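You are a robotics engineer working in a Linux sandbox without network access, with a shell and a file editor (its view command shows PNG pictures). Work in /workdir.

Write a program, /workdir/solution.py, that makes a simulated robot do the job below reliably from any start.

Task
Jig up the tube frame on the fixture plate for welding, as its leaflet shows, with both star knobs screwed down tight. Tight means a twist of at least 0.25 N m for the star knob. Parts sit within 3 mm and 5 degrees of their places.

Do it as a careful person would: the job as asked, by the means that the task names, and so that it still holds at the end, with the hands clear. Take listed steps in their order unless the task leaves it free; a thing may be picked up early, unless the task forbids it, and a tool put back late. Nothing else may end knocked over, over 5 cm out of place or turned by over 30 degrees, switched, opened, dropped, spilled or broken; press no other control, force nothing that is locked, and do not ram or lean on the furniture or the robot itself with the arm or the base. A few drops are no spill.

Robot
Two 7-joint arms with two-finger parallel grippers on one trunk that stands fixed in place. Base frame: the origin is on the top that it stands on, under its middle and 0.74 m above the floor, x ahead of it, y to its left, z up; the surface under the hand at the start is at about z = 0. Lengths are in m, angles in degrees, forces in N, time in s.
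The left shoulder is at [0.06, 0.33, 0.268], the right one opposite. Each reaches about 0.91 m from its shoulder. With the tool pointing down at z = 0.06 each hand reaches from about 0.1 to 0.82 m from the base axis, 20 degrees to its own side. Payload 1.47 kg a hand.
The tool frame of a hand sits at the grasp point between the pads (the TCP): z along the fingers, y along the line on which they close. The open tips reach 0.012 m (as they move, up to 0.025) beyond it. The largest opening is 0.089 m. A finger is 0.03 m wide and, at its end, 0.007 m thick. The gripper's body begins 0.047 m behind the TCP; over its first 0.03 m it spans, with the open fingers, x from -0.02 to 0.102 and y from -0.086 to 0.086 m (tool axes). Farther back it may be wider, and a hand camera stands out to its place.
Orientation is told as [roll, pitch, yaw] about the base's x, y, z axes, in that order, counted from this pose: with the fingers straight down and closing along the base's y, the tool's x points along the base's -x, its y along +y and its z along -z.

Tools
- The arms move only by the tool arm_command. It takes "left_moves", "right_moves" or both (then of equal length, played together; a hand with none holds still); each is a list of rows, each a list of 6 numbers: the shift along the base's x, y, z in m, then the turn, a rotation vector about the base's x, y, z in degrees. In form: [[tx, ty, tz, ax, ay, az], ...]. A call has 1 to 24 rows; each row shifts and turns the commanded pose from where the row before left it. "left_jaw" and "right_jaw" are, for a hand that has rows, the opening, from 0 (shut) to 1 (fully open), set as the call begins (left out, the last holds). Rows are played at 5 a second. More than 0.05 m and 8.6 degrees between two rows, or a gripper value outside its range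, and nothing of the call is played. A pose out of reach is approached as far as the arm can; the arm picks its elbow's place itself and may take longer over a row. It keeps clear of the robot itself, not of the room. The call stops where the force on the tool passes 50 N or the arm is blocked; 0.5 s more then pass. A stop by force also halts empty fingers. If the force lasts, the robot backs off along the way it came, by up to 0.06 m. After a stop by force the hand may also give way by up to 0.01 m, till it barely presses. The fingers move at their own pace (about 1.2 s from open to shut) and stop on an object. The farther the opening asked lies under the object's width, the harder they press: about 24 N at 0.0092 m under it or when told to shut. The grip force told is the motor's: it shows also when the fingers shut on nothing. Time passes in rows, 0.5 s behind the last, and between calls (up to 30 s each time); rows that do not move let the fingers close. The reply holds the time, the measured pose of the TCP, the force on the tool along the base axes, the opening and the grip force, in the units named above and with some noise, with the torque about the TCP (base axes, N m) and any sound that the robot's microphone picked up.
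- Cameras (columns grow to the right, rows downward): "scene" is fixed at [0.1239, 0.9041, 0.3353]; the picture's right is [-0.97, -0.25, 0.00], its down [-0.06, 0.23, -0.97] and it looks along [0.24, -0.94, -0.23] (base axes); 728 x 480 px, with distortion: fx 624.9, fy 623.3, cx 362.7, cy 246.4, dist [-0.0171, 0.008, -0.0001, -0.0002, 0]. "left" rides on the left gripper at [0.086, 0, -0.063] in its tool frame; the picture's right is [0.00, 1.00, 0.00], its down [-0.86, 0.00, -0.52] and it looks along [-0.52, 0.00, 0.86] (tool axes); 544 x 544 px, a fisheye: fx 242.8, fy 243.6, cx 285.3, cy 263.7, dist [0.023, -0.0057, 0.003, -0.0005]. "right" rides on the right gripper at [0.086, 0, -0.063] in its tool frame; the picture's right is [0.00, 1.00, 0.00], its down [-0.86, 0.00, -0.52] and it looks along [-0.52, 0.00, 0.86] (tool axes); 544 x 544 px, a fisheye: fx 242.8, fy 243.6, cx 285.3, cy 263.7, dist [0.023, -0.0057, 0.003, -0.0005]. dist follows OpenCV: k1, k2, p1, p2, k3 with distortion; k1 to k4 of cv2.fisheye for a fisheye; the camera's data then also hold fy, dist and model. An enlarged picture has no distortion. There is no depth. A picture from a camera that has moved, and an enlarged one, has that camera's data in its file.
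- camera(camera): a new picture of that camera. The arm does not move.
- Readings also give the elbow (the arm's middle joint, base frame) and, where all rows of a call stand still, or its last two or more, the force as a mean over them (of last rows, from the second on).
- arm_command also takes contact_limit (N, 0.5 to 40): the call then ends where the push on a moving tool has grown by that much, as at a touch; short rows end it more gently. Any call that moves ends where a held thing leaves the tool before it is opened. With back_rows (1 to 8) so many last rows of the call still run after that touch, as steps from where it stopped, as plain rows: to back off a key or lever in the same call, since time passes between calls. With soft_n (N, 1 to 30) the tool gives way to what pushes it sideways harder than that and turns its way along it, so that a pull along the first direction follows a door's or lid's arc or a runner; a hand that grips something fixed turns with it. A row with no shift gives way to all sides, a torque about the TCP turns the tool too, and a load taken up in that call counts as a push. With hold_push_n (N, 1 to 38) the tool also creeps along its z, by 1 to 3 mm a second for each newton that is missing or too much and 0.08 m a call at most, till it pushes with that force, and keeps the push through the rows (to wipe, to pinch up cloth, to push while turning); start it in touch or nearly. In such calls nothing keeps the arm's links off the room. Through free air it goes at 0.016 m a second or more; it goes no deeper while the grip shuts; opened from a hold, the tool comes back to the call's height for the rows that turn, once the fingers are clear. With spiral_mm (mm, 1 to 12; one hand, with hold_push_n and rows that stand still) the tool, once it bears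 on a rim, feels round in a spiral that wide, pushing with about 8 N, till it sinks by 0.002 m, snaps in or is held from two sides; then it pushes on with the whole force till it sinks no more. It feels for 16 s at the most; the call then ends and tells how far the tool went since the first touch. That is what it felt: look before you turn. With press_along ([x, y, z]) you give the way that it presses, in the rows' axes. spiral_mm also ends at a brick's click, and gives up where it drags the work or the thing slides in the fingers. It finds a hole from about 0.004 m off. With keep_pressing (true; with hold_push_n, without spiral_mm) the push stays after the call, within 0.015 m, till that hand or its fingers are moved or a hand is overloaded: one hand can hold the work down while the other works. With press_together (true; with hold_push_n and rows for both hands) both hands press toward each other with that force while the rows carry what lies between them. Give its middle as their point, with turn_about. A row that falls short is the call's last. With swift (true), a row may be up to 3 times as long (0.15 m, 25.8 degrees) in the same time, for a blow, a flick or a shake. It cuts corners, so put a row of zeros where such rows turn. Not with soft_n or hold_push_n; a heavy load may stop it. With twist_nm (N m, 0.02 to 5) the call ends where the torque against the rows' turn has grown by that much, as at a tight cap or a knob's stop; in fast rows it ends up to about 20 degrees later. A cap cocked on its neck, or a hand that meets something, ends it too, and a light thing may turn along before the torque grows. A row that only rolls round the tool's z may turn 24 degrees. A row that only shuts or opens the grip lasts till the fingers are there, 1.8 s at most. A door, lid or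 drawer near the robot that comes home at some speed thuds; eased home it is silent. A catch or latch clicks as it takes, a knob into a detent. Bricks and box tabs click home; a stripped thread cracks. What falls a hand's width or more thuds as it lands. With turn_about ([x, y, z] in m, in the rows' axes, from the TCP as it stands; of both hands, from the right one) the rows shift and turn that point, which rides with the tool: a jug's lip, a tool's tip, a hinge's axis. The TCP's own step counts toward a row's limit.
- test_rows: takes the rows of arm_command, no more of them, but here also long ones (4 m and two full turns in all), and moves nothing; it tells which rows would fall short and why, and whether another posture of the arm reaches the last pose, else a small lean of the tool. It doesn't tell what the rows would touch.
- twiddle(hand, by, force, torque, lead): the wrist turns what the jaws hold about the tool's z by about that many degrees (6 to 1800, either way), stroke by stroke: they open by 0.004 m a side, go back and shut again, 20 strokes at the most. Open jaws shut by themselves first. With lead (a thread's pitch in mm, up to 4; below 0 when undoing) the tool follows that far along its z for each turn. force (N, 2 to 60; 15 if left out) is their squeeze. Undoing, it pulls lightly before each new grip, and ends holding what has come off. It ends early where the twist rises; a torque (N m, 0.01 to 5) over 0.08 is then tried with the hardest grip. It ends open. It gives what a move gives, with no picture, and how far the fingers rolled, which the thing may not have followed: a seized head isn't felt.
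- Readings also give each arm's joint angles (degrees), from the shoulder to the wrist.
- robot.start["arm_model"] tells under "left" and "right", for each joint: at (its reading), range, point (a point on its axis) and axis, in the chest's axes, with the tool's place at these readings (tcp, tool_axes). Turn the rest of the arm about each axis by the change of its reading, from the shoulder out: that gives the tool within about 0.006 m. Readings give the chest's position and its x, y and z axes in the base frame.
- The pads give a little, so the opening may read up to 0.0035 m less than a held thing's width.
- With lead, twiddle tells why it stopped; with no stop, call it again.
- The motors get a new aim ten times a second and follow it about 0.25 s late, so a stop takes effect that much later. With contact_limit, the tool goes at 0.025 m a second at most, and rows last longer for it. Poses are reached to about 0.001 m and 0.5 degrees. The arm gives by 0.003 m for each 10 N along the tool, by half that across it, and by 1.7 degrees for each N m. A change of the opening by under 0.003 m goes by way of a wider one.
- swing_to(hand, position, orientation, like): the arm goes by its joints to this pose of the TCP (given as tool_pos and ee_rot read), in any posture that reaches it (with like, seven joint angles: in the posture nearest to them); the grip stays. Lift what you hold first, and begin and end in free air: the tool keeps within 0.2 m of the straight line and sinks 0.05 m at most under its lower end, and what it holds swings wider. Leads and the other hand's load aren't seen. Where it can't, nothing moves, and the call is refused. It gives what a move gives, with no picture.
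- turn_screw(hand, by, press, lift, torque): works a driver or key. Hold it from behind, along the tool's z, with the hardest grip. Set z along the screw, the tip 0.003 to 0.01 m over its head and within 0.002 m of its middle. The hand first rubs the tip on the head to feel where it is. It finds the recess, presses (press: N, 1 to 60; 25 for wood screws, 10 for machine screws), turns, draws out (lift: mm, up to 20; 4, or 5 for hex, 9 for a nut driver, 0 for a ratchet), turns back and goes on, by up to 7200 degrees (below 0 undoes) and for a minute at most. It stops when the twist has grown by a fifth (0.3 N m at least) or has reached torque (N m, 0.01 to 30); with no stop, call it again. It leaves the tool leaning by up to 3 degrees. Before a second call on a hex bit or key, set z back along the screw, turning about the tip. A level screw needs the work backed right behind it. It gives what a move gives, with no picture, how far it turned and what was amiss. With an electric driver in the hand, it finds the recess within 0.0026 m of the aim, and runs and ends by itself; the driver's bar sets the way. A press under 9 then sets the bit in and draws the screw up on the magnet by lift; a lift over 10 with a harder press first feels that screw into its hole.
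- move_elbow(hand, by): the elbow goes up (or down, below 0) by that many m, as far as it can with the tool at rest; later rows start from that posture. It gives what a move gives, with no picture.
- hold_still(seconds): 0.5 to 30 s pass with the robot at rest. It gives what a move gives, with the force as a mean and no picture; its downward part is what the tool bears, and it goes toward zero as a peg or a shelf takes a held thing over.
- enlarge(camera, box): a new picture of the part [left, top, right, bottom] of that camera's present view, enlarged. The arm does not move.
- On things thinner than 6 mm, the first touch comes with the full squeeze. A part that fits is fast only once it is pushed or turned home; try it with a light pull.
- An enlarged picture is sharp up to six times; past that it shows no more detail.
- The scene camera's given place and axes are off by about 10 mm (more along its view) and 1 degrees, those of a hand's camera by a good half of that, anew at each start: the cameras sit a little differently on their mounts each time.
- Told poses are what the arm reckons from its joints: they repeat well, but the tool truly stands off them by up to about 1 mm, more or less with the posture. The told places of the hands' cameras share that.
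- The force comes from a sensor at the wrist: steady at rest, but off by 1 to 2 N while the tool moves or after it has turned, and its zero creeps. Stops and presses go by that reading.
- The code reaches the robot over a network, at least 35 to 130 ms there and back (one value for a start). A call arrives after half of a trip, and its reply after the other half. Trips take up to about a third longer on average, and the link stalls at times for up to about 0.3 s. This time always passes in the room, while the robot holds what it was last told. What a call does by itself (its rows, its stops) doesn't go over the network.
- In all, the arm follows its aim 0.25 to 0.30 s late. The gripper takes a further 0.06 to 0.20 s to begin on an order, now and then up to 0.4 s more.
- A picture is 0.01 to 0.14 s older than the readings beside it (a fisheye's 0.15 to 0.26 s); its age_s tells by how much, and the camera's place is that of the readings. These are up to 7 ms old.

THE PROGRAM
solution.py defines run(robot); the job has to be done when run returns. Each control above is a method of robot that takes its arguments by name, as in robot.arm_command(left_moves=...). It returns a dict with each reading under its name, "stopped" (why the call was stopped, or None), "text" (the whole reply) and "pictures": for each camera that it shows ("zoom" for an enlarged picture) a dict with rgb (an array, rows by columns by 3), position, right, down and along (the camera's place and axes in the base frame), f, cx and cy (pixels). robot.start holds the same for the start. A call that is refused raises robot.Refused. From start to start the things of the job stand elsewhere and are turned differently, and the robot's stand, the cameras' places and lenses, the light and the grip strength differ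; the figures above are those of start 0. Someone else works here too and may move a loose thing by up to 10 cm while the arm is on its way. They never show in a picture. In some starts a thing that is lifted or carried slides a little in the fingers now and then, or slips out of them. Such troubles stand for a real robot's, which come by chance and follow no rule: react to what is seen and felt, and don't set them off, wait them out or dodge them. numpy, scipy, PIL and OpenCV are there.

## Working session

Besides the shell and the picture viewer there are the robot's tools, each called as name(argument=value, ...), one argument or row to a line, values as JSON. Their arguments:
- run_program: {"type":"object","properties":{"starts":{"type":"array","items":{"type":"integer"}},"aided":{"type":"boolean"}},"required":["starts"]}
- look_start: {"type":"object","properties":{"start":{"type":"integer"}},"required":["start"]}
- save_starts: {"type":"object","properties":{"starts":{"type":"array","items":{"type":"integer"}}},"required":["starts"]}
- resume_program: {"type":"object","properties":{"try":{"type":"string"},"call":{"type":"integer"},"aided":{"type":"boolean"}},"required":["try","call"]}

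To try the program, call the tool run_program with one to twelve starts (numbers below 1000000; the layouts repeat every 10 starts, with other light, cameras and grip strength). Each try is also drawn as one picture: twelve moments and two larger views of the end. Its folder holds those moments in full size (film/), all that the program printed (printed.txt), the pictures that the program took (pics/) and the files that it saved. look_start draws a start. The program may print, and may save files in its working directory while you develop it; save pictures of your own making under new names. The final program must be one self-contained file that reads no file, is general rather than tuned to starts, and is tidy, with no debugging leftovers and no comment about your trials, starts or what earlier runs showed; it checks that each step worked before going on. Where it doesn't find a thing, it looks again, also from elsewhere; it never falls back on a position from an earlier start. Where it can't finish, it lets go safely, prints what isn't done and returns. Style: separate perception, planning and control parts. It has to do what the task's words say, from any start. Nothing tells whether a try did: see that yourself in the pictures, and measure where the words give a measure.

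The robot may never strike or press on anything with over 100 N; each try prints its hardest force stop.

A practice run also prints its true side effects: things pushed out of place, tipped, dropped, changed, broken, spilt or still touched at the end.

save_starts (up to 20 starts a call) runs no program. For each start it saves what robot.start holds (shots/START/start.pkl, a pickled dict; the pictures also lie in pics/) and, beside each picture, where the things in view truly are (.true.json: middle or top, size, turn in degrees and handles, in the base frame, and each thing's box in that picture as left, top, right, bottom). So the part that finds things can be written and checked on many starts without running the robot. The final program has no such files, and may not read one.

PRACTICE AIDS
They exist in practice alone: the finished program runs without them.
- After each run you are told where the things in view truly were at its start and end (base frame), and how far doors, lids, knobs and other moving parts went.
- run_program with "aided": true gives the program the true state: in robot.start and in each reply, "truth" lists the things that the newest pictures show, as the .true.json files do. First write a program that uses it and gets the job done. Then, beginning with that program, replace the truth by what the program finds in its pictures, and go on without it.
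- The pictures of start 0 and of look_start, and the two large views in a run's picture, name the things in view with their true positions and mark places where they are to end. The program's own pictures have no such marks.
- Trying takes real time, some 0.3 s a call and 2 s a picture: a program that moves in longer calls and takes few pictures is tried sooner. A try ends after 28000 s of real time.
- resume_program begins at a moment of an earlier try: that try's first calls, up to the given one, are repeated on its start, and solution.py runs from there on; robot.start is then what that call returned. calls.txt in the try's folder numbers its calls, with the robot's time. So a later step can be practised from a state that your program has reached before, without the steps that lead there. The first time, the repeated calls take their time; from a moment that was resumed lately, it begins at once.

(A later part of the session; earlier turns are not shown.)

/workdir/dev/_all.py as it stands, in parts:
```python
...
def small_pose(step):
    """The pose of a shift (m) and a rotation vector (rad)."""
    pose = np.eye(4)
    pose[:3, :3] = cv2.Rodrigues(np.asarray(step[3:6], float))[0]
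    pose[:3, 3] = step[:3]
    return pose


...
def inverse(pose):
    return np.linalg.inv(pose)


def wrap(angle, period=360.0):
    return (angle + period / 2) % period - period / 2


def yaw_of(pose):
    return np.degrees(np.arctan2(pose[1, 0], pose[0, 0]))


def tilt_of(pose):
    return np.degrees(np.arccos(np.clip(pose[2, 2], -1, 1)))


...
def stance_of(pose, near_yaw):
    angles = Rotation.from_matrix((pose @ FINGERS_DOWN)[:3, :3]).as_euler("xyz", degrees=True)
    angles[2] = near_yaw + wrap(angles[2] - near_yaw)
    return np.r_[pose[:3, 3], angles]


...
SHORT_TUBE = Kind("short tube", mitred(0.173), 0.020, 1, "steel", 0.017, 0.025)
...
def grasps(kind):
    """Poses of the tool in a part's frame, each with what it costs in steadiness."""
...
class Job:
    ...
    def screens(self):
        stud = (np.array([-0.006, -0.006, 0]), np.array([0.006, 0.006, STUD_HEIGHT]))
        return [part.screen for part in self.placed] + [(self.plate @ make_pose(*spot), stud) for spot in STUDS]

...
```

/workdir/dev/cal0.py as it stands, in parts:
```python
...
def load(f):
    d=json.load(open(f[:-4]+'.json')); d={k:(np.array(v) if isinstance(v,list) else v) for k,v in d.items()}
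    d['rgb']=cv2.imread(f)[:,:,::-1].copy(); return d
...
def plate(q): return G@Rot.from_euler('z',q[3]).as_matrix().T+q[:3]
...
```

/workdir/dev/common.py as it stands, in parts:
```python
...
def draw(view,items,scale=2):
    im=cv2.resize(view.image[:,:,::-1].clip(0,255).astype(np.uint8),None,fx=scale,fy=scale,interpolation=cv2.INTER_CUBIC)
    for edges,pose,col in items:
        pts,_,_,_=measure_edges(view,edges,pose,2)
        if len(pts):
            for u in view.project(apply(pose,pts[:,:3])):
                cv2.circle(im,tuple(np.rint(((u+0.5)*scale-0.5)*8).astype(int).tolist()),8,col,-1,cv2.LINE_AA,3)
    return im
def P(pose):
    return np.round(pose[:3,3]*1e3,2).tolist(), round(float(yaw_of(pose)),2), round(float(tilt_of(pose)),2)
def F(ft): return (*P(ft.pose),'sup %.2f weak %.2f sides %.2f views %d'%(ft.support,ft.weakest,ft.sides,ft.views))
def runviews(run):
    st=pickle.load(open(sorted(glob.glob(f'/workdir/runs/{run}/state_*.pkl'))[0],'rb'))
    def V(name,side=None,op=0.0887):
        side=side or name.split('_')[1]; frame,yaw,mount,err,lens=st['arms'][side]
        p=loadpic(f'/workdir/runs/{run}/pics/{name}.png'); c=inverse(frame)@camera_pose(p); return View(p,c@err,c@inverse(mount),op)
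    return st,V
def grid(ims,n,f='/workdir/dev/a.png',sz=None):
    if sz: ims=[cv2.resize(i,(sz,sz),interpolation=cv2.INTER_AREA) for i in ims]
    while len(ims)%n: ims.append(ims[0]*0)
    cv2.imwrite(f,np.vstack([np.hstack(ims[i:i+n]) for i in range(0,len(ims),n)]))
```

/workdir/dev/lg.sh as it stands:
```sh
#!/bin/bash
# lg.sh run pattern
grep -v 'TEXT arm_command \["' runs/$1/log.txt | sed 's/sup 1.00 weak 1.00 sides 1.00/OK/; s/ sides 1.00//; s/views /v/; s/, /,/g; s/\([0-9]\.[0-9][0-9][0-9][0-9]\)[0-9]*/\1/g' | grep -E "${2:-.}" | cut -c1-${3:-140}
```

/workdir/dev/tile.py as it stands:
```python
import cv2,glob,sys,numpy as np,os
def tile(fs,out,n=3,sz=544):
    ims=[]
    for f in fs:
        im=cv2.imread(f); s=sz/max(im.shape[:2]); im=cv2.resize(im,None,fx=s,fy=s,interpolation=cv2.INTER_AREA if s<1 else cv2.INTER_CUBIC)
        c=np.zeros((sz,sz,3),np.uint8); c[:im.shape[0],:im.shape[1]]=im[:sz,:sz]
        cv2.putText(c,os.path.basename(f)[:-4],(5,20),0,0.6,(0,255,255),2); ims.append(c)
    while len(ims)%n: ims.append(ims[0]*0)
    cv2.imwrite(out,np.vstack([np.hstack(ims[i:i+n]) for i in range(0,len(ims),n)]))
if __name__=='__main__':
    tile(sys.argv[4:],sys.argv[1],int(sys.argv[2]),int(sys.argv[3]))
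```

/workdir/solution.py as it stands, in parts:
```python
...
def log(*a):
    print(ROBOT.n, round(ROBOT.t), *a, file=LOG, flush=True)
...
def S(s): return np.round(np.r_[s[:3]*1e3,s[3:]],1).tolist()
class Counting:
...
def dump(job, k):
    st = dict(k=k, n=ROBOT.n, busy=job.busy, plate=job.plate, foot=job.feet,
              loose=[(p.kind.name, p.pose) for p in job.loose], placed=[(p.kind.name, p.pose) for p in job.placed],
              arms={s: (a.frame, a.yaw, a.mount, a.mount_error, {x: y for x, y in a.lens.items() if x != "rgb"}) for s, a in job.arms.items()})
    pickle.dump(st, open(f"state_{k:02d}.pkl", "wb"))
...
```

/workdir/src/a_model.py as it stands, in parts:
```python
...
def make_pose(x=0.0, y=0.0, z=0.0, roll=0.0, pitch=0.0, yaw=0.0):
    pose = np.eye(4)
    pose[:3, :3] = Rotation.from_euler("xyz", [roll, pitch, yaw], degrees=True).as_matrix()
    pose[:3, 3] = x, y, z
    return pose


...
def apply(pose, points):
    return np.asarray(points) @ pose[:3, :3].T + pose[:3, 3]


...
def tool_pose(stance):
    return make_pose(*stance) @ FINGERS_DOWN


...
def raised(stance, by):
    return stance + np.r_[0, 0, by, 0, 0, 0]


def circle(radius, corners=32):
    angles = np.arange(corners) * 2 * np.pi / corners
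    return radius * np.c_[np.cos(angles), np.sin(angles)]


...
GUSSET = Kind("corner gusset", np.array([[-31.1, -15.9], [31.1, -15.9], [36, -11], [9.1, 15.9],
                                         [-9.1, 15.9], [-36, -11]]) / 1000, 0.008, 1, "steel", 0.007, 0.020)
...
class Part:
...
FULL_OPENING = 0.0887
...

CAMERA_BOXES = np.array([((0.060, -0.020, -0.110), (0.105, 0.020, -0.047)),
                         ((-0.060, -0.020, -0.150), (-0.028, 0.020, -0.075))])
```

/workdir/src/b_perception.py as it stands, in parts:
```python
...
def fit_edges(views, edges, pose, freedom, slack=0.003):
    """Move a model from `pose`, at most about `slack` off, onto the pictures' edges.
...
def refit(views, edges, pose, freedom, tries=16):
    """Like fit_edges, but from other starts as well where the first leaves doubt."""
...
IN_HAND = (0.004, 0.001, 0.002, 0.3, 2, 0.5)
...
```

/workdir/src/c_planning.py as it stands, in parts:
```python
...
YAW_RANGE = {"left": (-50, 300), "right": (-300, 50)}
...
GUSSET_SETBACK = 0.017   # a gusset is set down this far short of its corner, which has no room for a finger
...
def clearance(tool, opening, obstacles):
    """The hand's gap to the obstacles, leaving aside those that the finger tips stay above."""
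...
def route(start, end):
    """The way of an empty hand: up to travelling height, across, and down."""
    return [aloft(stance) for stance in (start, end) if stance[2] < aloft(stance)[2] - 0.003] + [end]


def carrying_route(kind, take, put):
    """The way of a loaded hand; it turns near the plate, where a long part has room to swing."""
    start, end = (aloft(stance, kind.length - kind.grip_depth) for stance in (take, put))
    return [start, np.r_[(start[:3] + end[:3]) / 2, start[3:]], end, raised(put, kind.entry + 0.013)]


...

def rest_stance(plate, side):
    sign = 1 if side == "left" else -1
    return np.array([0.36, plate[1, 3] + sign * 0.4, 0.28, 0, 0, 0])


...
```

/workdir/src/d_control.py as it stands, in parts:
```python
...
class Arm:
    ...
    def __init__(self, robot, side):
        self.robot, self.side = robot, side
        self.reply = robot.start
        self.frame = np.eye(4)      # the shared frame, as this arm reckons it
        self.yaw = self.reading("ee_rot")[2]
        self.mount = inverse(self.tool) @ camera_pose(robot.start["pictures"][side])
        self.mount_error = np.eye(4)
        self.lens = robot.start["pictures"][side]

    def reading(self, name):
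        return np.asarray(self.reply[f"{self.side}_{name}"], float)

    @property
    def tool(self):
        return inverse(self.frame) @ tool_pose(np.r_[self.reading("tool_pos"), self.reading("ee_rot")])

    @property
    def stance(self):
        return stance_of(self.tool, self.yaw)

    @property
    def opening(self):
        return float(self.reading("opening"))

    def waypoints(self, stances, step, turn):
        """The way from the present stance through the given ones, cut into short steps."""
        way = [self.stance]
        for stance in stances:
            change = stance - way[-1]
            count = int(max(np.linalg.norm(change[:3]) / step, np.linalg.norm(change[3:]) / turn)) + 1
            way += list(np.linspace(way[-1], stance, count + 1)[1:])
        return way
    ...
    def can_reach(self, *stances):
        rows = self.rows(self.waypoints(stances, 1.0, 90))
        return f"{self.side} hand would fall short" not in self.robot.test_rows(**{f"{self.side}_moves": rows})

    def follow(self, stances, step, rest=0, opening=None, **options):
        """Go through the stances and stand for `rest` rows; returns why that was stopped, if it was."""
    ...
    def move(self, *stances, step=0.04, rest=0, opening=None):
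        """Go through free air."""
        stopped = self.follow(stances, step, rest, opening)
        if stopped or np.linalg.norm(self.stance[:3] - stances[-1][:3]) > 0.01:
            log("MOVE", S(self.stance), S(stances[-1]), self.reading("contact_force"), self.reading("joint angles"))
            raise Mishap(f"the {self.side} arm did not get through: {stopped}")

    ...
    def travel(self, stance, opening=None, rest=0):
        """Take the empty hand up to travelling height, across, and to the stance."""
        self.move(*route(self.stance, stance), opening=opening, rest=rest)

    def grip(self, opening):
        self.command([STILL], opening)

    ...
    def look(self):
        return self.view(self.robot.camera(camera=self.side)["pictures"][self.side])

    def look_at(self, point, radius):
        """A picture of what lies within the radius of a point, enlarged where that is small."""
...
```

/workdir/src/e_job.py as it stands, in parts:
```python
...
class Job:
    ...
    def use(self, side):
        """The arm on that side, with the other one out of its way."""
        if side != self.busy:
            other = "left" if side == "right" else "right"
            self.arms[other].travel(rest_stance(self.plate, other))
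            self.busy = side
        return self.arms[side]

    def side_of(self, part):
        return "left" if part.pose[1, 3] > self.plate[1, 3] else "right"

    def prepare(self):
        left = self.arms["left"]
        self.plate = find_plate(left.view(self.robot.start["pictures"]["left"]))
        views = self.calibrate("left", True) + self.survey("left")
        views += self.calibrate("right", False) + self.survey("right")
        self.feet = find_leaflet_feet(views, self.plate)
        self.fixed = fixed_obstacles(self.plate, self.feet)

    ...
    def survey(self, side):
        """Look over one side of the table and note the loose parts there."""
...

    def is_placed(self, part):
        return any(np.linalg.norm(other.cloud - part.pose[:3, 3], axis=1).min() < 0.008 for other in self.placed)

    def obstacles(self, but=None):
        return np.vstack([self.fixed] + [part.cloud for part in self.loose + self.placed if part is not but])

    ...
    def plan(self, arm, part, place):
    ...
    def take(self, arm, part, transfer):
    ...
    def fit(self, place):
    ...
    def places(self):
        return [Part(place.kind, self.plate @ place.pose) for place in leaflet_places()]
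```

```bash
cd /workdir && for s in 0 5 7; do echo == $s; dev/lg.sh 014_start$s "STEP|in hand|inspect" 330 | awk '/STEP/{printf "\n%s %s %s:",$4,$5,$6;next}{ $1="";$2=""; printf "%s |",$0}' | sed 's/in hand/H/; s/inspect/I/g; s/sup /s/g; s/ weak /w/g'; echo; done
```

```text
== 0

0 stop pin:  H ([-0.36,0.07,0.16],-0.0,0.06) OK v1 |  I ([0.17,0.23,-0.12],0.0,0.0) OK v1 |
1 stop pin:  H ([0.58,0.34,-0.18],0.0,0.14) OK v1 |  I ([0.28,-0.02,0.13],-0.0,0.0) OK v1 |
2 stop pin:  H ([0.67,0.1,0.57],0.0,0.3) OK v1 |  I ([-0.07,-0.19,-0.05],-0.0,0.0) OK v1 |
3 stop pin:  H ([0.74,0.02,0.84],0.0,0.06) OK v1 |  I ([0.27,0.11,0.04],-0.0,0.0) OK v1 |
4 stop pin:  H ([-0.72,-0.32,-0.66],-0.0,0.45) OK v1 |  I ([0.44,0.08,0.09],-0.0,0.0) OK v1 |
5 stop pin:
6 long tube:
7 long tube:  H ([-0.2,0.02,0.49],0.04,0.41) s0.95w0.86 v2 |  I ([0.86,-0.15,-0.08],0.02,0.0) OK v1 |
8 short tube:  H ([-0.24,0.87,0.18],-0.05,0.25) s0.92w0.79 v1 |  I ([0.2,-1.01,-0.31],0.19,0.0) s1.00w1.00 sides 0.75 v1 |
9 short tube:
10 corner gusset:  H ([0.36,0.1,0.54],0.06,0.22) s1.00w1.00 sides 0.83 v1 |  I ([-0.02,-0.13,-0.48],0.03,0.0) OK v1 |  I ([0.7,1.61,-0.41],0.05,0.0) s1.00w1.00 sides 0.33 v0 |
11 corner gusset:  H ([-0.41,-0.93,0.49],-0.02,0.57) s1.00w1.00 sides 0.83 v1 |  I ([-0.68,0.02,-1.17],0.39,0.0) OK v1 |  I ([-0.5,3.78,-1.71],0.3,0.0) OK v1 |
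12 clamp bar:  H ([-1.33,0.37,-0.13],-0.03,0.12) s0.99w0.95 v2 |  I ([2.98,-0.26,-0.17],-0.53,0.01) s0.75w0.33 v1 |
13 clamp bar:  H ([-0.49,0.46,0.64],-0.09,0.52) s0.97w0.85 v1 |  I ([2.72,0.87,-0.51],-0.52,0.01) s0.85w0.44 v1 |
14 clamp washer:  H ([0.49,0.39,-0.46],-0.0,0.14) OK v1 |  I ([2.1,0.22,-0.6],0.08,0.01) s0.65w0.25 v1 |
15 clamp washer:  H ([0.25,0.27,0.02],-0.0,0.32) OK v1 |  I ([3.72,-0.3,-0.21],0.44,0.01) s0.61w0.25 v1 |
16 star knob:  H ([1.35,0.21,0.77],0.46,0.2) s0.98w0.93 v1 |  I ([-0.47,0.34,-0.4],5.13,0.0) s0.97w0.86 v1 |
17 star knob:
== 5

0 stop pin:  H ([-0.86,0.32,-0.34],-0.0,0.21) OK v1 |  I ([-0.09,0.28,0.31],-0.0,0.0) OK v1 |
1 stop pin:  H ([1.08,-0.08,-0.92],0.0,0.17) OK v1 |  I ([-0.37,0.33,0.16],-0.0,0.0) OK v1 |
2 stop pin:  H ([0.01,-0.22,0.12],-0.0,0.22) OK v1 |  I ([-0.49,0.12,0.07],-0.0,0.0) OK v1 |
3 stop pin:  H ([0.46,-0.26,0.24],0.0,0.41) OK v1 |  I ([-0.11,0.12,0.16],-0.0,0.0) OK v1 |
4 stop pin:  H ([-0.63,-0.29,-0.24],0.0,0.51) OK v1 |  I ([0.28,0.11,0.47],-0.0,0.0) OK v1 |
5 stop pin:  H ([0.6,-0.1,-0.42],0.0,0.07) OK v1 |  I ([0.31,0.2,0.2],-0.0,0.0) OK v1 |
6 long tube:
7 long tube:  H ([0.38,-0.39,-0.33],0.07,0.21) s0.96w0.86 v2 |  I ([0.76,-0.36,0.04],-0.0,0.0) OK v1 |
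8 short tube:  H ([0.4,0.91,0.96],-0.13,0.02) s0.97w0.93 v2 |  I ([-0.15,-0.11,-0.25],0.1,0.0) s0.98w0.94 sides 0.75 v1 |
9 short tube:  H ([-3.62,0.26,2.74],-0.79,2.01) s0.87w0.79 v1 |
10 corner gusset:  H ([-0.09,0.23,-0.48],-0.04,0.4) s1.00w1.00 sides 0.83 v1 |  I ([-0.03,0.15,0.08],0.18,0.0) OK v1 |  I ([-0.07,0.3,-0.17],-0.03,0.0) s0.98w0.97 sides 0.33 v0 |
11 corner gusset:  H ([-0.1,-0.68,0.02],-0.11,0.34) s0.97w0.88 sides 0.83 v1 |  I ([0.37,-0.02,-0.88],0.22,0.0) s0.94w0.67 v1 |  I ([-3.33,3.57,-1.31],-1.17,0.0) s0.60w0.00 sides 0.83 v1 |
12 clamp bar:  H ([0.01,-0.16,-3.48],-0.1,0.12) s0.96w0.83 v2 |  I ([0.64,-0.24,0.45],0.3,0.01) s0.89w0.56 sides 0.80 v1 |
13 clamp bar:  H ([-0.07,0.16,0.61],-0.05,0.19) s0.99w0.96 v1 |  I ([0.13,0.9,-0.48],-0.58,0.0) s0.80w0.37 sides 0.80 v1 |
14 clamp washer:  H ([0.35,0.33,0.28],0.0,0.2) OK v1 |  I ([1.57,0.03,-0.21],0.0,0.0) s0.55w0.25 v1 |
15 clamp washer:  H ([-0.24,0.35,0.02],-0.0,0.29) OK v1 |  I ([3.6,-0.46,-0.15],0.44,0.01) s0.64w0.25 v1 |
16 star knob:  H ([-1.53,-0.2,-0.72],-0.0,0.44) s0.96w0.86 v1 |  I ([-0.26,0.55,-0.05],5.22,0.0) s0.96w0.86 v1 |
17 star knob:  H ([2.3,0.05,-2.55],-1.15,0.38) s0.84w0.57 v1 |  I ([-0.49,0.0,-0.59],4.19,0.0) OK v1 |
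== 7

0 stop pin:  H ([-0.85,-0.23,0.58],-0.0,0.22) OK v1 |  I ([0.2,0.36,0.34],-0.0,0.0) OK v1 |
1 stop pin:  H ([0.18,-0.03,0.08],0.0,0.35) OK v1 |  I ([0.07,0.39,0.1],-0.0,0.0) OK v1 |
2 stop pin:  H ([0.39,-0.14,0.03],-0.0,0.16) OK v1 |  I ([0.11,-0.03,0.06],-0.0,0.0) OK v1 |
3 stop pin:  H ([-0.28,-0.54,-0.02],-0.0,0.18) OK v1 |  I ([-0.07,0.44,0.26],-0.0,0.0) OK v1 |
4 stop pin:  H ([0.31,-0.39,0.53],0.0,0.11) OK v1 |  I ([-0.24,0.55,0.21],-0.0,0.0) OK v1 |
5 stop pin:  H ([-0.75,-0.17,-0.37],-0.0,0.24) OK v1 |  I ([0.3,0.02,0.26],-0.0,0.0) OK v1 |
6 long tube:  H ([-2.05,0.92,-0.82],-0.11,0.17) s0.96w0.86 v1 |  I ([-0.44,0.43,0.09],0.33,0.0) OK v1 |
7 long tube:  H ([0.57,-0.8,-0.52],0.08,0.76) s0.96w0.89 v2 |  I ([-1.11,-0.31,0.26],-0.0,0.0) OK v1 |
8 short tube:  H ([-0.78,0.38,-1.07],-0.18,0.48) s0.95w0.89 v1 |  I ([0.0,0.15,-0.19],-0.31,0.0) s0.98w0.96 sides 0.50 v1 |
9 short tube:  H ([-1.51,-0.51,0.58],0.01,0.22) s0.91w0.71 v0 |  I ([-0.41,-1.07,0.15],0.19,0.0) s1.00w1.00 sides 0.50 v1 |
10 corner gusset:
11 corner gusset:
12 clamp bar:
13 clamp bar:
14 clamp washer:
15 clamp washer:
16 star knob:  H ([-0.91,-0.24,-4.51],-1.54,0.14) s0.98w0.92 v1 |  I ([0.36,0.65,-0.32],4.66,0.0) s0.96w0.79 v1 |
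17 star knob:  H ([0.07,-0.17,0.68],0.08,0.24) s0.94w0.79 v1 |  I ([-0.41,0.46,-0.42],4.81,0.0) s0.96w0.79 v1 |
```

```bash
cd /workdir && dev/lg.sh 014_start5 "." 200 | sed -n '/STEP 9/,/STEP 10/p'; dev/lg.sh 014_start7 "plan" 200 | tail -4;  grep -c . runs/014_start7/calls.txt; sed -n 1,3p runs/014_start7/calls.txt | cut -c1-300
```

```text
235 348 STEP 9 short tube
236 348 plan short tube [200.5,463.3,30.4,0.0,-0.0,178.1] [290.5,219.4,62.8,0.0,0.0,0.0] clear [20.0,8.3] 0
238 353   before grasp ([0.16,-0.79,-0.78],0.11,0.0) OK v1 0.026
242 357   down [0.0,-1.0,0.5,0.2,-0.1,-0.2] False [ 0.5  0.2 -0.2]
248 368   in hand ([-3.62,0.26,2.74],-0.79,2.01) sup 0.87 weak 0.79 v1
248 368   local plate [ 0.45 -0.3   0.17] (-0.05,0.28) OK v0
254 374   lowered [[1.3,0.3],[-1.8,-0.5],[1.0,-0.0],[0.5,-0.1],[-0.4,-0.4]] [0.2,-1.1,13.7,0.1,-0.5,-0.3] True [ 0.1 -3.6 -1.2]
255 377 TEXT arm_command ['the left tool went since the first touch: [0.0,-0.001,-0.0061]']
255 377   pushed home [0.3,-2.4,6.7,0.7,-2.0,0.5] [-0.1 -0.3  0.1] stopped in row 6 (left hand): it sank and bears again,or is held from two sides; the commanded pose is now the measured one
255 377 MISHAP the short tube did not go down into its place
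258 380 STEP 10 corner gusset
206 293 plan short tube [282.9,306.6,28.1,-0.0,-0.0,174.9] [364.0,-86.9,61.8,0.0,0.0,180.1] clear [15.7,8.0] 0
229 319 plan short tube [342.4,358.2,28.3,-0.0,-0.0,179.4] [291.6,117.9,61.8,0.0,0.0,0.1] clear [20.0,8.6] 0
277 372 plan star knob [439.0,236.4,29.1,0.0,0.0,205.3] [326.7,65.3,98.9,0.0,0.0,283.0] clear [20.0,15.0] 0
306 537 plan star knob [534.8,287.2,28.8,0.0,-0.0,266.0] [326.9,-34.7,98.9,0.0,0.0,283.0] clear [20.0,15.0] 0
334
1 2.4 s arm_command
2 4.8 s arm_command
3 4.8 s camera
```

```bash
cd /workdir && ls runs/014_start5/pics | grep png | tr '\n' ' ' | cut -c1-3000
```

```text
000_left.png 000_right.png 000_scene.png 003_left.png 006_left.png 008_left.png 011_left.png 015_left.png 017_left.png 020_left.png 022_left.png 026_right.png 029_right.png 031_right.png 034_right.png 038_right.png 040_right.png 043_right.png 045_right.png 049_zoom.png 059_right.png 060_zoom.png 069_zoom.png 072_zoom.png 082_right.png 083_zoom.png 092_zoom.png 095_zoom.png 104_right.png 105_zoom.png 114_zoom.png 118_zoom.png 127_right.png 128_zoom.png 136_zoom.png 140_zoom.png 149_right.png 150_zoom.png 158_zoom.png 162_zoom.png 170_right.png 171_zoom.png 180_zoom.png 185_left.png 194_left.png 198_left.png 200_left.png 202_left.png 204_left.png 208_left.png 210_left.png 212_left.png 214_left.png 215_scene.png 218_left.png 227_left.png 228_zoom.png 240_left.png 243_left.png 252_left.png 253_left.png 265_left.png 268_left.png 278_left.png 279_zoom.png 289_left.png 293_zoom.png 303_right.png 304_zoom.png 312_zoom.png 322_zoom.png 325_zoom.png 334_right.png 335_zoom.png 343_zoom.png 352_zoom.png 355_right.png 365_right.png 366_zoom.png 374_right.png 378_right.png 386_right.png 387_zoom.png 395_right.png 398_zoom.png 407_right.png 408_zoom.png 416_zoom.png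 419_zoom.png 428_right.png 429_zoom.png 438_zoom.png 443_zoom.png 452_left.png 453_zoom.png 471_zoom.png 474_zoom.png 483_left.png 484_zoom.png 503_zoom.png 
```

```bash
cd /workdir && d=runs/014_start5/pics; python3 dev/tile.py dev/a.png 3 544 $d/268_left.png $d/278_left.png $d/279_zoom.png $d/289_left.png $d/252_left.png $d/253_left.png
```

```text
(no output)
```

View /workdir/dev/a.png

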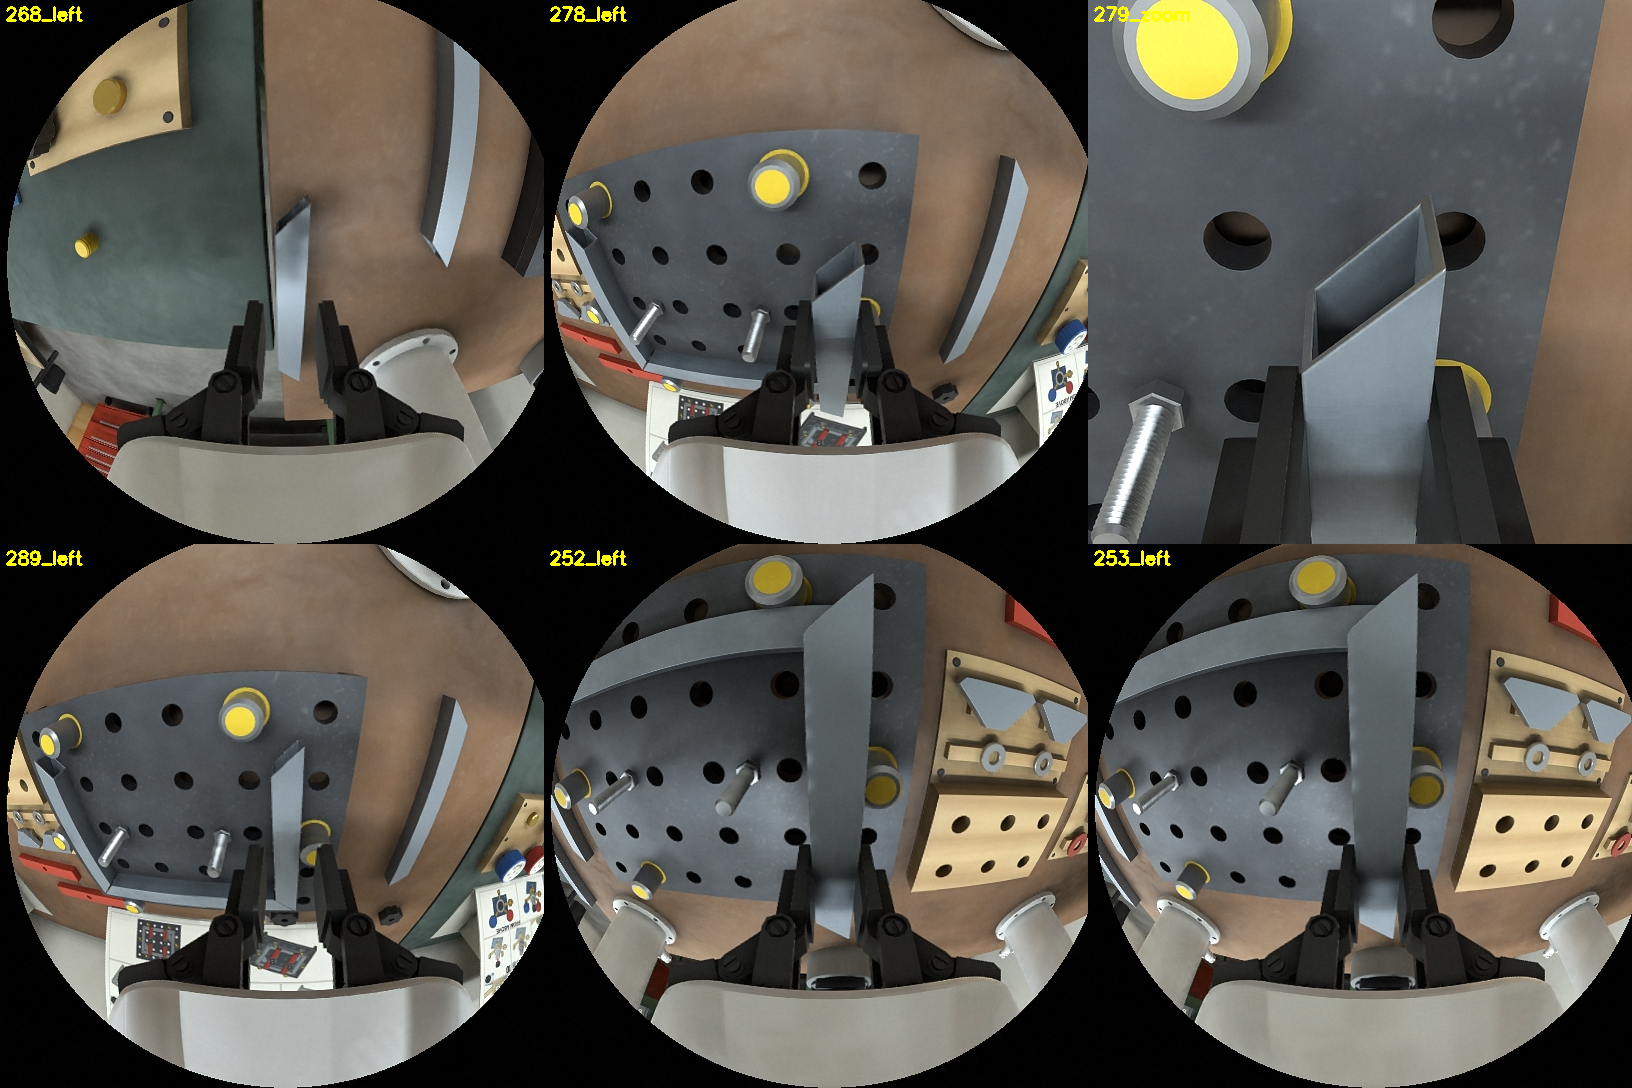

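```bash
cd /workdir && cat > dev/t7.py <<'E'
exec(open('/workdir/dev/common.py').read())
st,V=runviews('014_start5')
vs=[V('278_left',op=0.02),V('279_zoom','left',op=0.02)]
tool=vs[0].screens[0][0]
print(P(tool), stance_of(tool,0))
for g,c in grasps(SHORT_TUBE):
    e=tool@inverse(g)
    if abs(e[0,3]-0.327)<0.005 and tilt_of(e)<3 and abs(wrap(yaw_of(e)-180))<5: break
print(P(e))
f0=fit_edges(vs,SHORT_TUBE.edges,e,IN_HAND); print(P(inverse(e)@f0.pose),F(f0)[3])
ch=np.random.default_rng(0)
for k in range(16):
    step=ch.normal(size=6)*np.r_[IN_HAND[:3],np.radians(IN_HAND[3:])]
    f=fit_edges(vs,SHORT_TUBE.edges,e@small_pose(step),IN_HAND); print(P(inverse(e)@f.pose),F(f)[3])
f=refit(vs,SHORT_TUBE.edges,e,IN_HAND)
grid([draw(v,[(SHORT_TUBE.edges,f.pose,(0,0,255)),(SHORT_TUBE.edges,e,(0,255,0))],2) for v in vs],2,sz=900)
E
python3 dev/t7.py
```

```text
([291.37, 219.0, 101.46], -179.95, 179.75) [ 0.2913735   0.2189972   0.10146085  0.20770351 -0.14192308  0.05043109]
([327.39, 219.06, 93.56], -179.95, 0.25)
([1.31, 0.1, 0.73], -1.56, 1.81) sup 0.71 weak 0.57 sides 1.00 views 1
([-0.81, 0.03, 0.27], -1.38, 0.9) sup 0.74 weak 0.68 sides 1.00 views 1
([9.42, 0.08, 1.52], -0.55, 3.69) sup 0.77 weak 0.48 sides 1.00 views 1
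([-6.81, -0.22, -1.75], -0.99, 1.19) sup 0.82 weak 0.59 sides 1.00 views 1
([8.01, 0.11, 1.47], -0.49, 4.04) sup 0.70 weak 0.40 sides 1.00 views 0
([5.19, -0.99, -4.26], -0.98, 0.86) sup 0.79 weak 0.70 sides 1.00 views 1
([-2.97, 0.05, -0.0], -1.34, 0.61) sup 0.84 weak 0.71 sides 1.00 views 1
([-3.28, 0.44, 2.0], -0.7, 2.92) sup 0.83 weak 0.65 sides 1.00 views 1
([5.67, 1.11, -0.28], 0.43, 3.84) sup 0.60 weak 0.29 sides 1.00 views 0
([8.72, 0.73, 1.55], 0.1, 1.22) sup 0.55 weak 0.21 sides 1.00 views 0
([-3.17, 0.48, 2.11], -0.71, 2.96) sup 0.82 weak 0.61 sides 1.00 views 1
([-6.22, -1.81, -0.86], 0.29, 0.84) sup 0.79 weak 0.59 sides 1.00 views 1
([6.1, 0.9, 2.46], -0.16, 0.81) sup 0.70 weak 0.43 sides 1.00 views 0
([1.42, 0.08, 0.64], -1.51, 1.62) sup 0.75 weak 0.57 sides 1.00 views 1
([2.68, 0.52, 2.81], -1.03, 0.51) sup 0.77 weak 0.64 sides 1.00 views 1
([-4.14, 0.5, 2.34], -0.94, 1.56) sup 0.86 weak 0.79 sides 1.00 views 1
([1.24, 1.4, 0.38], 0.49, 1.81) sup 0.65 weak 0.38 sides 1.00 views 0
```

View /workdir/dev/a.png

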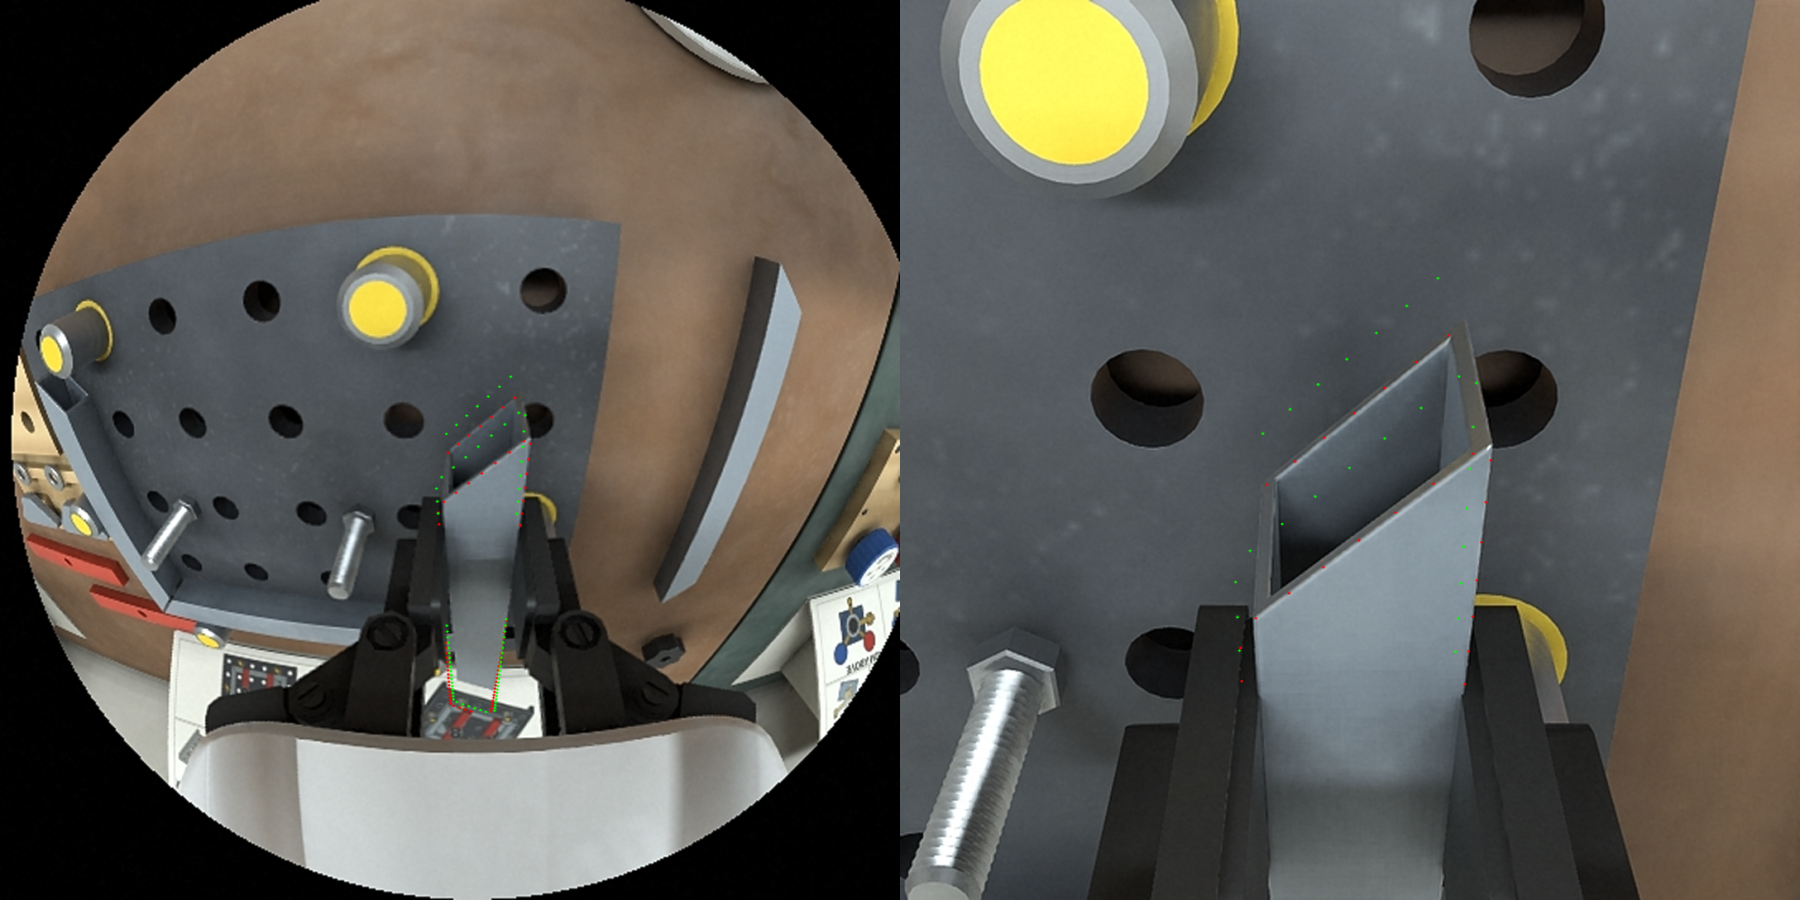

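```bash
cd /workdir && python3 - <<'E'
import pickle,numpy as np
st=pickle.load(open('shots/0/start.pkl','rb'))
m=st['arm_model']
for s in m:
    print(s, m[s] if not isinstance(m[s],dict) else {k:v for k,v in m[s].items()})
for i in range(10):
    st=pickle.load(open(f'shots/{i}/start.pkl','rb')); print(st['left_tool_pos'],st['left_joint angles'],st['right_tool_pos'],st['right_joint angles'])
print([k for k in st])
E
ls runs/014_start7/; tail -5 runs/014_start7/printed.txt | cut -c1-300
```

```text
left {'at': [53.28, -24.16, -16.68, 117.26, -6.78, 86.08, -141.58], 'range': [[-175.0, 175.0], [-116.0, 118.0], [-175.0, 175.0], [-3.0, 181.0], [-175.0, 175.0], [-95.0, 178.0], [-175.0, 175.0]], 'point': [[0.06, 0.33, 0.0], [0.06, 0.33, 0.0], [-0.0117, 0.4261, 0.2674], [0.0278, 0.3983, 0.288], [0.3052, 0.1897, 0.341], [0.3052, 0.1897, 0.341], [0.3647, 0.1425, 0.2439]], 'axis': [[0.0, 0.0, -1.0], [0.8015, 0.598, 0.0], [0.2447, -0.328, -0.9124], [0.6112, 0.7827, -0.1174], [-0.7812, 0.6204, 0.0694], [0.622, 0.7831, 0.0004], [0.0006, -0.0009, 1.0]], 'slides': [False, False, False, False, False, False, False], 'tcp': [0.3646, 0.1426, 0.0941], 'tool_axes': [[-1.0, 0.0007, 0.0006], [0.0007, 1.0, 0.0009], [-0.0006, 0.0009, -1.0]]}
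right {'at': [78.8, -34.21, -47.4, 126.2, -24.91, 79.57, -138.4], 'range': [[-175.0, 175.0], [-116.0, 118.0], [-175.0, 175.0], [-3.0, 181.0], [-175.0, 175.0], [-95.0, 178.0], [-175.0, 175.0]], 'point': [[0.06, -0.33, 0.0], [0.06, -0.33, 0.0], [0.028, -0.4916, 0.2423], [0.0716, -0.4703, 0.2623], [0.3545, -0.2624, 0.2694], [0.3545, -0.2624, 0.2694], [0.4113, -0.2119, 0.1723]], 'axis': [[0.0, 0.0, 1.0], [-0.9809, 0.1943, 0.0], [-0.1092, -0.5515, 0.827], [-0.5457, 0.7287, 0.4138], [0.735, 0.6534, -0.1813], [-0.6645, 0.7473, -0.0003], [0.0, -0.0005, -1.0]], 'slides': [False, False, False, False, False, False, False], 'tcp': [0.4113, -0.212, 0.0225], 'tool_axes': [[-1.0, -0.0007, 0.0], [-0.0007, 1.0, -0.0005], [0.0, -0.0005, -1.0]]}
[0.3645, 0.1428, 0.3621] [53.3, -24.2, -16.7, 117.3, -6.8, 86.1, -141.6] [0.4115, -0.2117, 0.2904] [78.8, -34.2, -47.4, 126.2, -24.9, 79.6, -138.4]
[0.362, 0.1487, 0.3523] [61.3, -26.8, -23.1, 119.7, -10.2, 85.4, -138.6] [0.411, -0.2117, 0.308] [79.2, -34.2, -46.5, 123.5, -24.3, 82.5, -138.4]
[0.3698, 0.1295, 0.3201] [61.0, -23.6, -22.9, 122.9, -9.1, 79.2, -138.3] [0.3505, -0.175, 0.3742] [63.5, -31.9, -24.7, 118.8, -12.8, 90.6, -138.0]
[0.3661, 0.1383, 0.3654] [63.0, -24.8, -23.7, 116.0, -9.6, 86.9, -138.2] [0.3688, -0.1325, 0.3047] [53.7, -23.2, -17.6, 126.0, -6.9, 76.3, -140.9]
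[0.3646, 0.1421, 0.3251] [61.4, -26.2, -23.5, 123.8, -10.3, 80.7, -138.3] [0.4107, -0.2135, 0.2923] [79.2, -35.1, -47.4, 126.2, -25.6, 80.1, -138.0]
[0.3338, 0.2041, 0.3755] [63.5, -38.1, -24.9, 122.0, -15.1, 93.5, -137.5] [0.382, -0.0855, 0.3064] [44.8, -14.6, -6.7, 119.1, -1.7, 75.4, -141.2]
[0.3746, 0.1135, 0.3675] [50.4, -18.7, -12.8, 112.4, -4.1, 85.9, -141.5] [0.3559, -0.1645, 0.3417] [63.1, -30.6, -25.3, 123.4, -12.4, 84.9, -137.8]
[0.3736, 0.1178, 0.3728] [60.2, -20.2, -20.8, 111.9, -7.0, 87.1, -139.0] [0.3661, -0.1386, 0.3473] [59.5, -24.8, -21.5, 119.4, -8.9, 83.9, -139.2]
[0.4271, 0.18, 0.3084] [39.3, -16.7, -14.8, 120.2, -4.4, 75.9, -153.7] [0.409, -0.2181, 0.3233] [78.1, -34.8, -45.0, 121.7, -24.1, 85.0, -139.1]
[0.3723, 0.1203, 0.3061] [60.7, -21.9, -22.4, 123.9, -8.5, 76.6, -138.3] [0.3526, -0.1701, 0.3725] [63.9, -31.0, -24.9, 118.6, -12.6, 90.0, -137.8]
['stopped', 'text', 't', 'left_tool_pos', 'left_ee_rot', 'left_contact_force', 'left_moment', 'left_opening', 'left_finger_force', 'left_joint angles', 'left_elbow', 'right_tool_pos', 'right_ee_rot', 'right_contact_force', 'right_moment', 'right_opening', 'right_finger_force', 'right_joint angles', 'right_elbow', 'chest position', 'chest axes', 'pictures', 'arm_model']
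calls.txt
film
film.png
log.txt
pics
printed.txt
solution.py
state_00.pkl
state_01.pkl
state_02.pkl
state_03.pkl
state_04.pkl
state_05.pkl
state_06.pkl
state_07.pkl
state_08.pkl
state_09.pkl
state_10.pkl
state_11.pkl
state_12.pkl
state_13.pkl
state_14.pkl
state_15.pkl
state_16.pkl
state_17.pkl
```

```bash
cd /workdir && python3 - <<'E'
s=open('src/c_planning.py').read()
s=s.replace('''def rest_stance(''','''def viewing_stances(eye, obstacles, side, yaw):
    """Stances with room around them that put the hand's camera at a point, the least turn first."""
    low, high = YAW_RANGE[side]
    for turn in sorted([yaw, *range(low + 5, high, 45)], key=lambda turn: abs(turn - yaw)):
        stance = np.r_[eye - apply(tool_pose([0, 0, 0, 0, 0, turn]), CAMERA_PLACE), 0, 0, turn]
        if clearance(tool_pose(stance), FULL_OPENING, obstacles) > 0.015:
            yield stance


def eyes_around(spot, radius, height, count=4):
    return [np.r_[spot[:2] + offset, height] for offset in circle(radius, 2 * count)[1::2]]


def rest_stance(''')
open('src/c_planning.py','w').write(s)
s=open('src/a_model.py').read()
s=s.replace('''CAMERA_BOXES =''','''CAMERA_PLACE = (0.086, 0.0, -0.063)
CAMERA_BOXES =''')
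open('src/a_model.py','w').write(s)
s=open('src/d_control.py').read()
s=s.replace('''        self.lens = robot.start["pictures"][side]
''','''        self.lens = robot.start["pictures"][side]
        self.home = {"position": self.reading("tool_pos").tolist(), "orientation": self.reading("ee_rot").tolist(),
                     "like": self.reading("joint angles").tolist()}
''')
s=s.replace('''    def grip(self''','''    @property
    def wound_up(self):
        """Whether the shoulder's joints have wandered toward their ends."""
        return np.abs(self.reading("joint angles")[[0, 2]]).max() > 125

    def unwind(self):
        """Go up, and swing back into the posture that the arm began in."""
        self.follow([raised(self.stance, 0.28 - self.stance[2])], 0.04)
        self.reply = self.robot.swing_to(hand=self.side, **self.home)
        self.yaw = self.home["orientation"][2]

    def grip(self''')
open('src/d_control.py','w').write(s)
s=open('src/e_job.py').read()
s=s.replace('''        if side != self.busy:
''','''        if self.busy and self.arms[self.busy].wound_up:
            log("UNWIND", self.arms[self.busy].reading("joint angles"))
            self.arms[self.busy].unwind()
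        if side != self.busy:
''')
s=s.replace('''    def is_placed(''','''    def go_to_see(self, arm, eye):
        """Bring the arm's camera to a point; returns whether that could be done."""
        for stance in viewing_stances(eye, self.obstacles(), arm.side, arm.stance[5]):
            if arm.can_reach(*route(arm.stance, stance)):
                arm.travel(stance, opening=FULL_OPENING, rest=3)
                return True
        return False

    def is_placed(''')
open('src/e_job.py','w').write(s)
E
cat > dev/drops.py <<'E'


def run(robot):
    global ROBOT
    ROBOT = robot = Counting(robot)
    rng = np.random.default_rng(int(1e4 * robot.start["left_tool_pos"][0]) + int(time.time()) % 1000)
    try:
        job = Job(robot); job.prepare()
        k0 = int(rng.choice([0, 0, 2, 6, 6, 8, 10, 10, 12, 14])); log("K0", k0)
        for k, place in enumerate(job.places()):
            dump(job, k); log("STEP", k, place.kind.name); kind = place.kind
            try:
                if k < k0:
                    for _ in range(3):
                        try: job.fit(place); break
                        except Mishap as e:
                            log("MISHAP", e); arm = job.arms[job.busy]
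                            if arm.opening > 0.005: arm.grip(kind.width + 0.005)
                            arm.move(raised(arm.stance, 0.06), rest=3)
                            record(job, arm, kind, k, "natural"); job.survey(arm.side)
                    continue
                part = min((p for p in job.loose if p.kind is kind), key=lambda p: np.linalg.norm(p.pose[:2, 3] - job.plate[:2, 3]))
                arm = job.use(job.side_of(part))
                tr = job.plan(arm, part, Part(kind, place.pose @ make_pose(y=-GUSSET_SETBACK)) if kind is GUSSET else place)
                job.take(arm, part, tr)
                way = arm.waypoints(carrying_route(kind, arm.stance, tr.put), 0.03, 8.0)
                cut = int(rng.integers(3, min(len(way) - 2, 16)))
                stopped = arm.follow(way[1:cut + 1], 0.035)
                if not stopped: arm.follow(way[cut + 1:cut + 3], 0.035, opening=FULL_OPENING)
                record(job, arm, kind, k, "natural" if stopped else "made")
            except (Mishap, ValueError) as e:
                log("MISHAP", e); arm = job.arms[job.busy]
                if arm.opening > 0.005: arm.grip(kind.width + 0.005)
                arm.move(raised(arm.stance, 0.06), rest=3)
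    except (Exception, SystemExit):
        log(traceback.format_exc())
def record(job, arm, kind, k, how):
    spot = np.r_[arm.stance[:2], 0.03]; views = []; truth = {}
    for eye in eyes_around(spot, 0.08, 0.24):
        if job.go_to_see(arm, eye):
            views += [arm.look(), arm.look_at(spot, 0.09)]
    truth = ROBOT.camera(camera=arm.side).get("truth", [])
    mine = [(t["centre"], t["yaw"], t["tilt"]) for t in truth if t["name"] == kind.name]
    log("DROP", how, kind.name, S(arm.stance)[:2], np.round(spot, 3), sorted(mine, key=lambda t: np.linalg.norm(t[0][:2] - spot[:2]))[:2])
    pickle.dump(dict(kind=kind.name, how=how, spot=spot, truth=truth, plate=job.plate, feet=job.feet,
        loose=[(p.kind.name, p.pose) for p in job.loose], placed=[(p.kind.name, p.pose) for p in job.placed],
        views=[(v.lens, cv2.imencode(".png", v.image.astype(np.uint8))[1], v.camera, v.screens[0][0]) for v in views]), open(f"drop_{k:02d}_{ROBOT.n}.pkl", "wb"))
E
python3 - <<'E'
import glob
src=''.join(open(f).read() for f in sorted(glob.glob('/workdir/src/[a-z]_*.py')))+open('/workdir/dev/drops.py').read()
compile(src,'s','exec'); open('/workdir/solution.py','w').write(src)
E
```

```text
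(no output)
```

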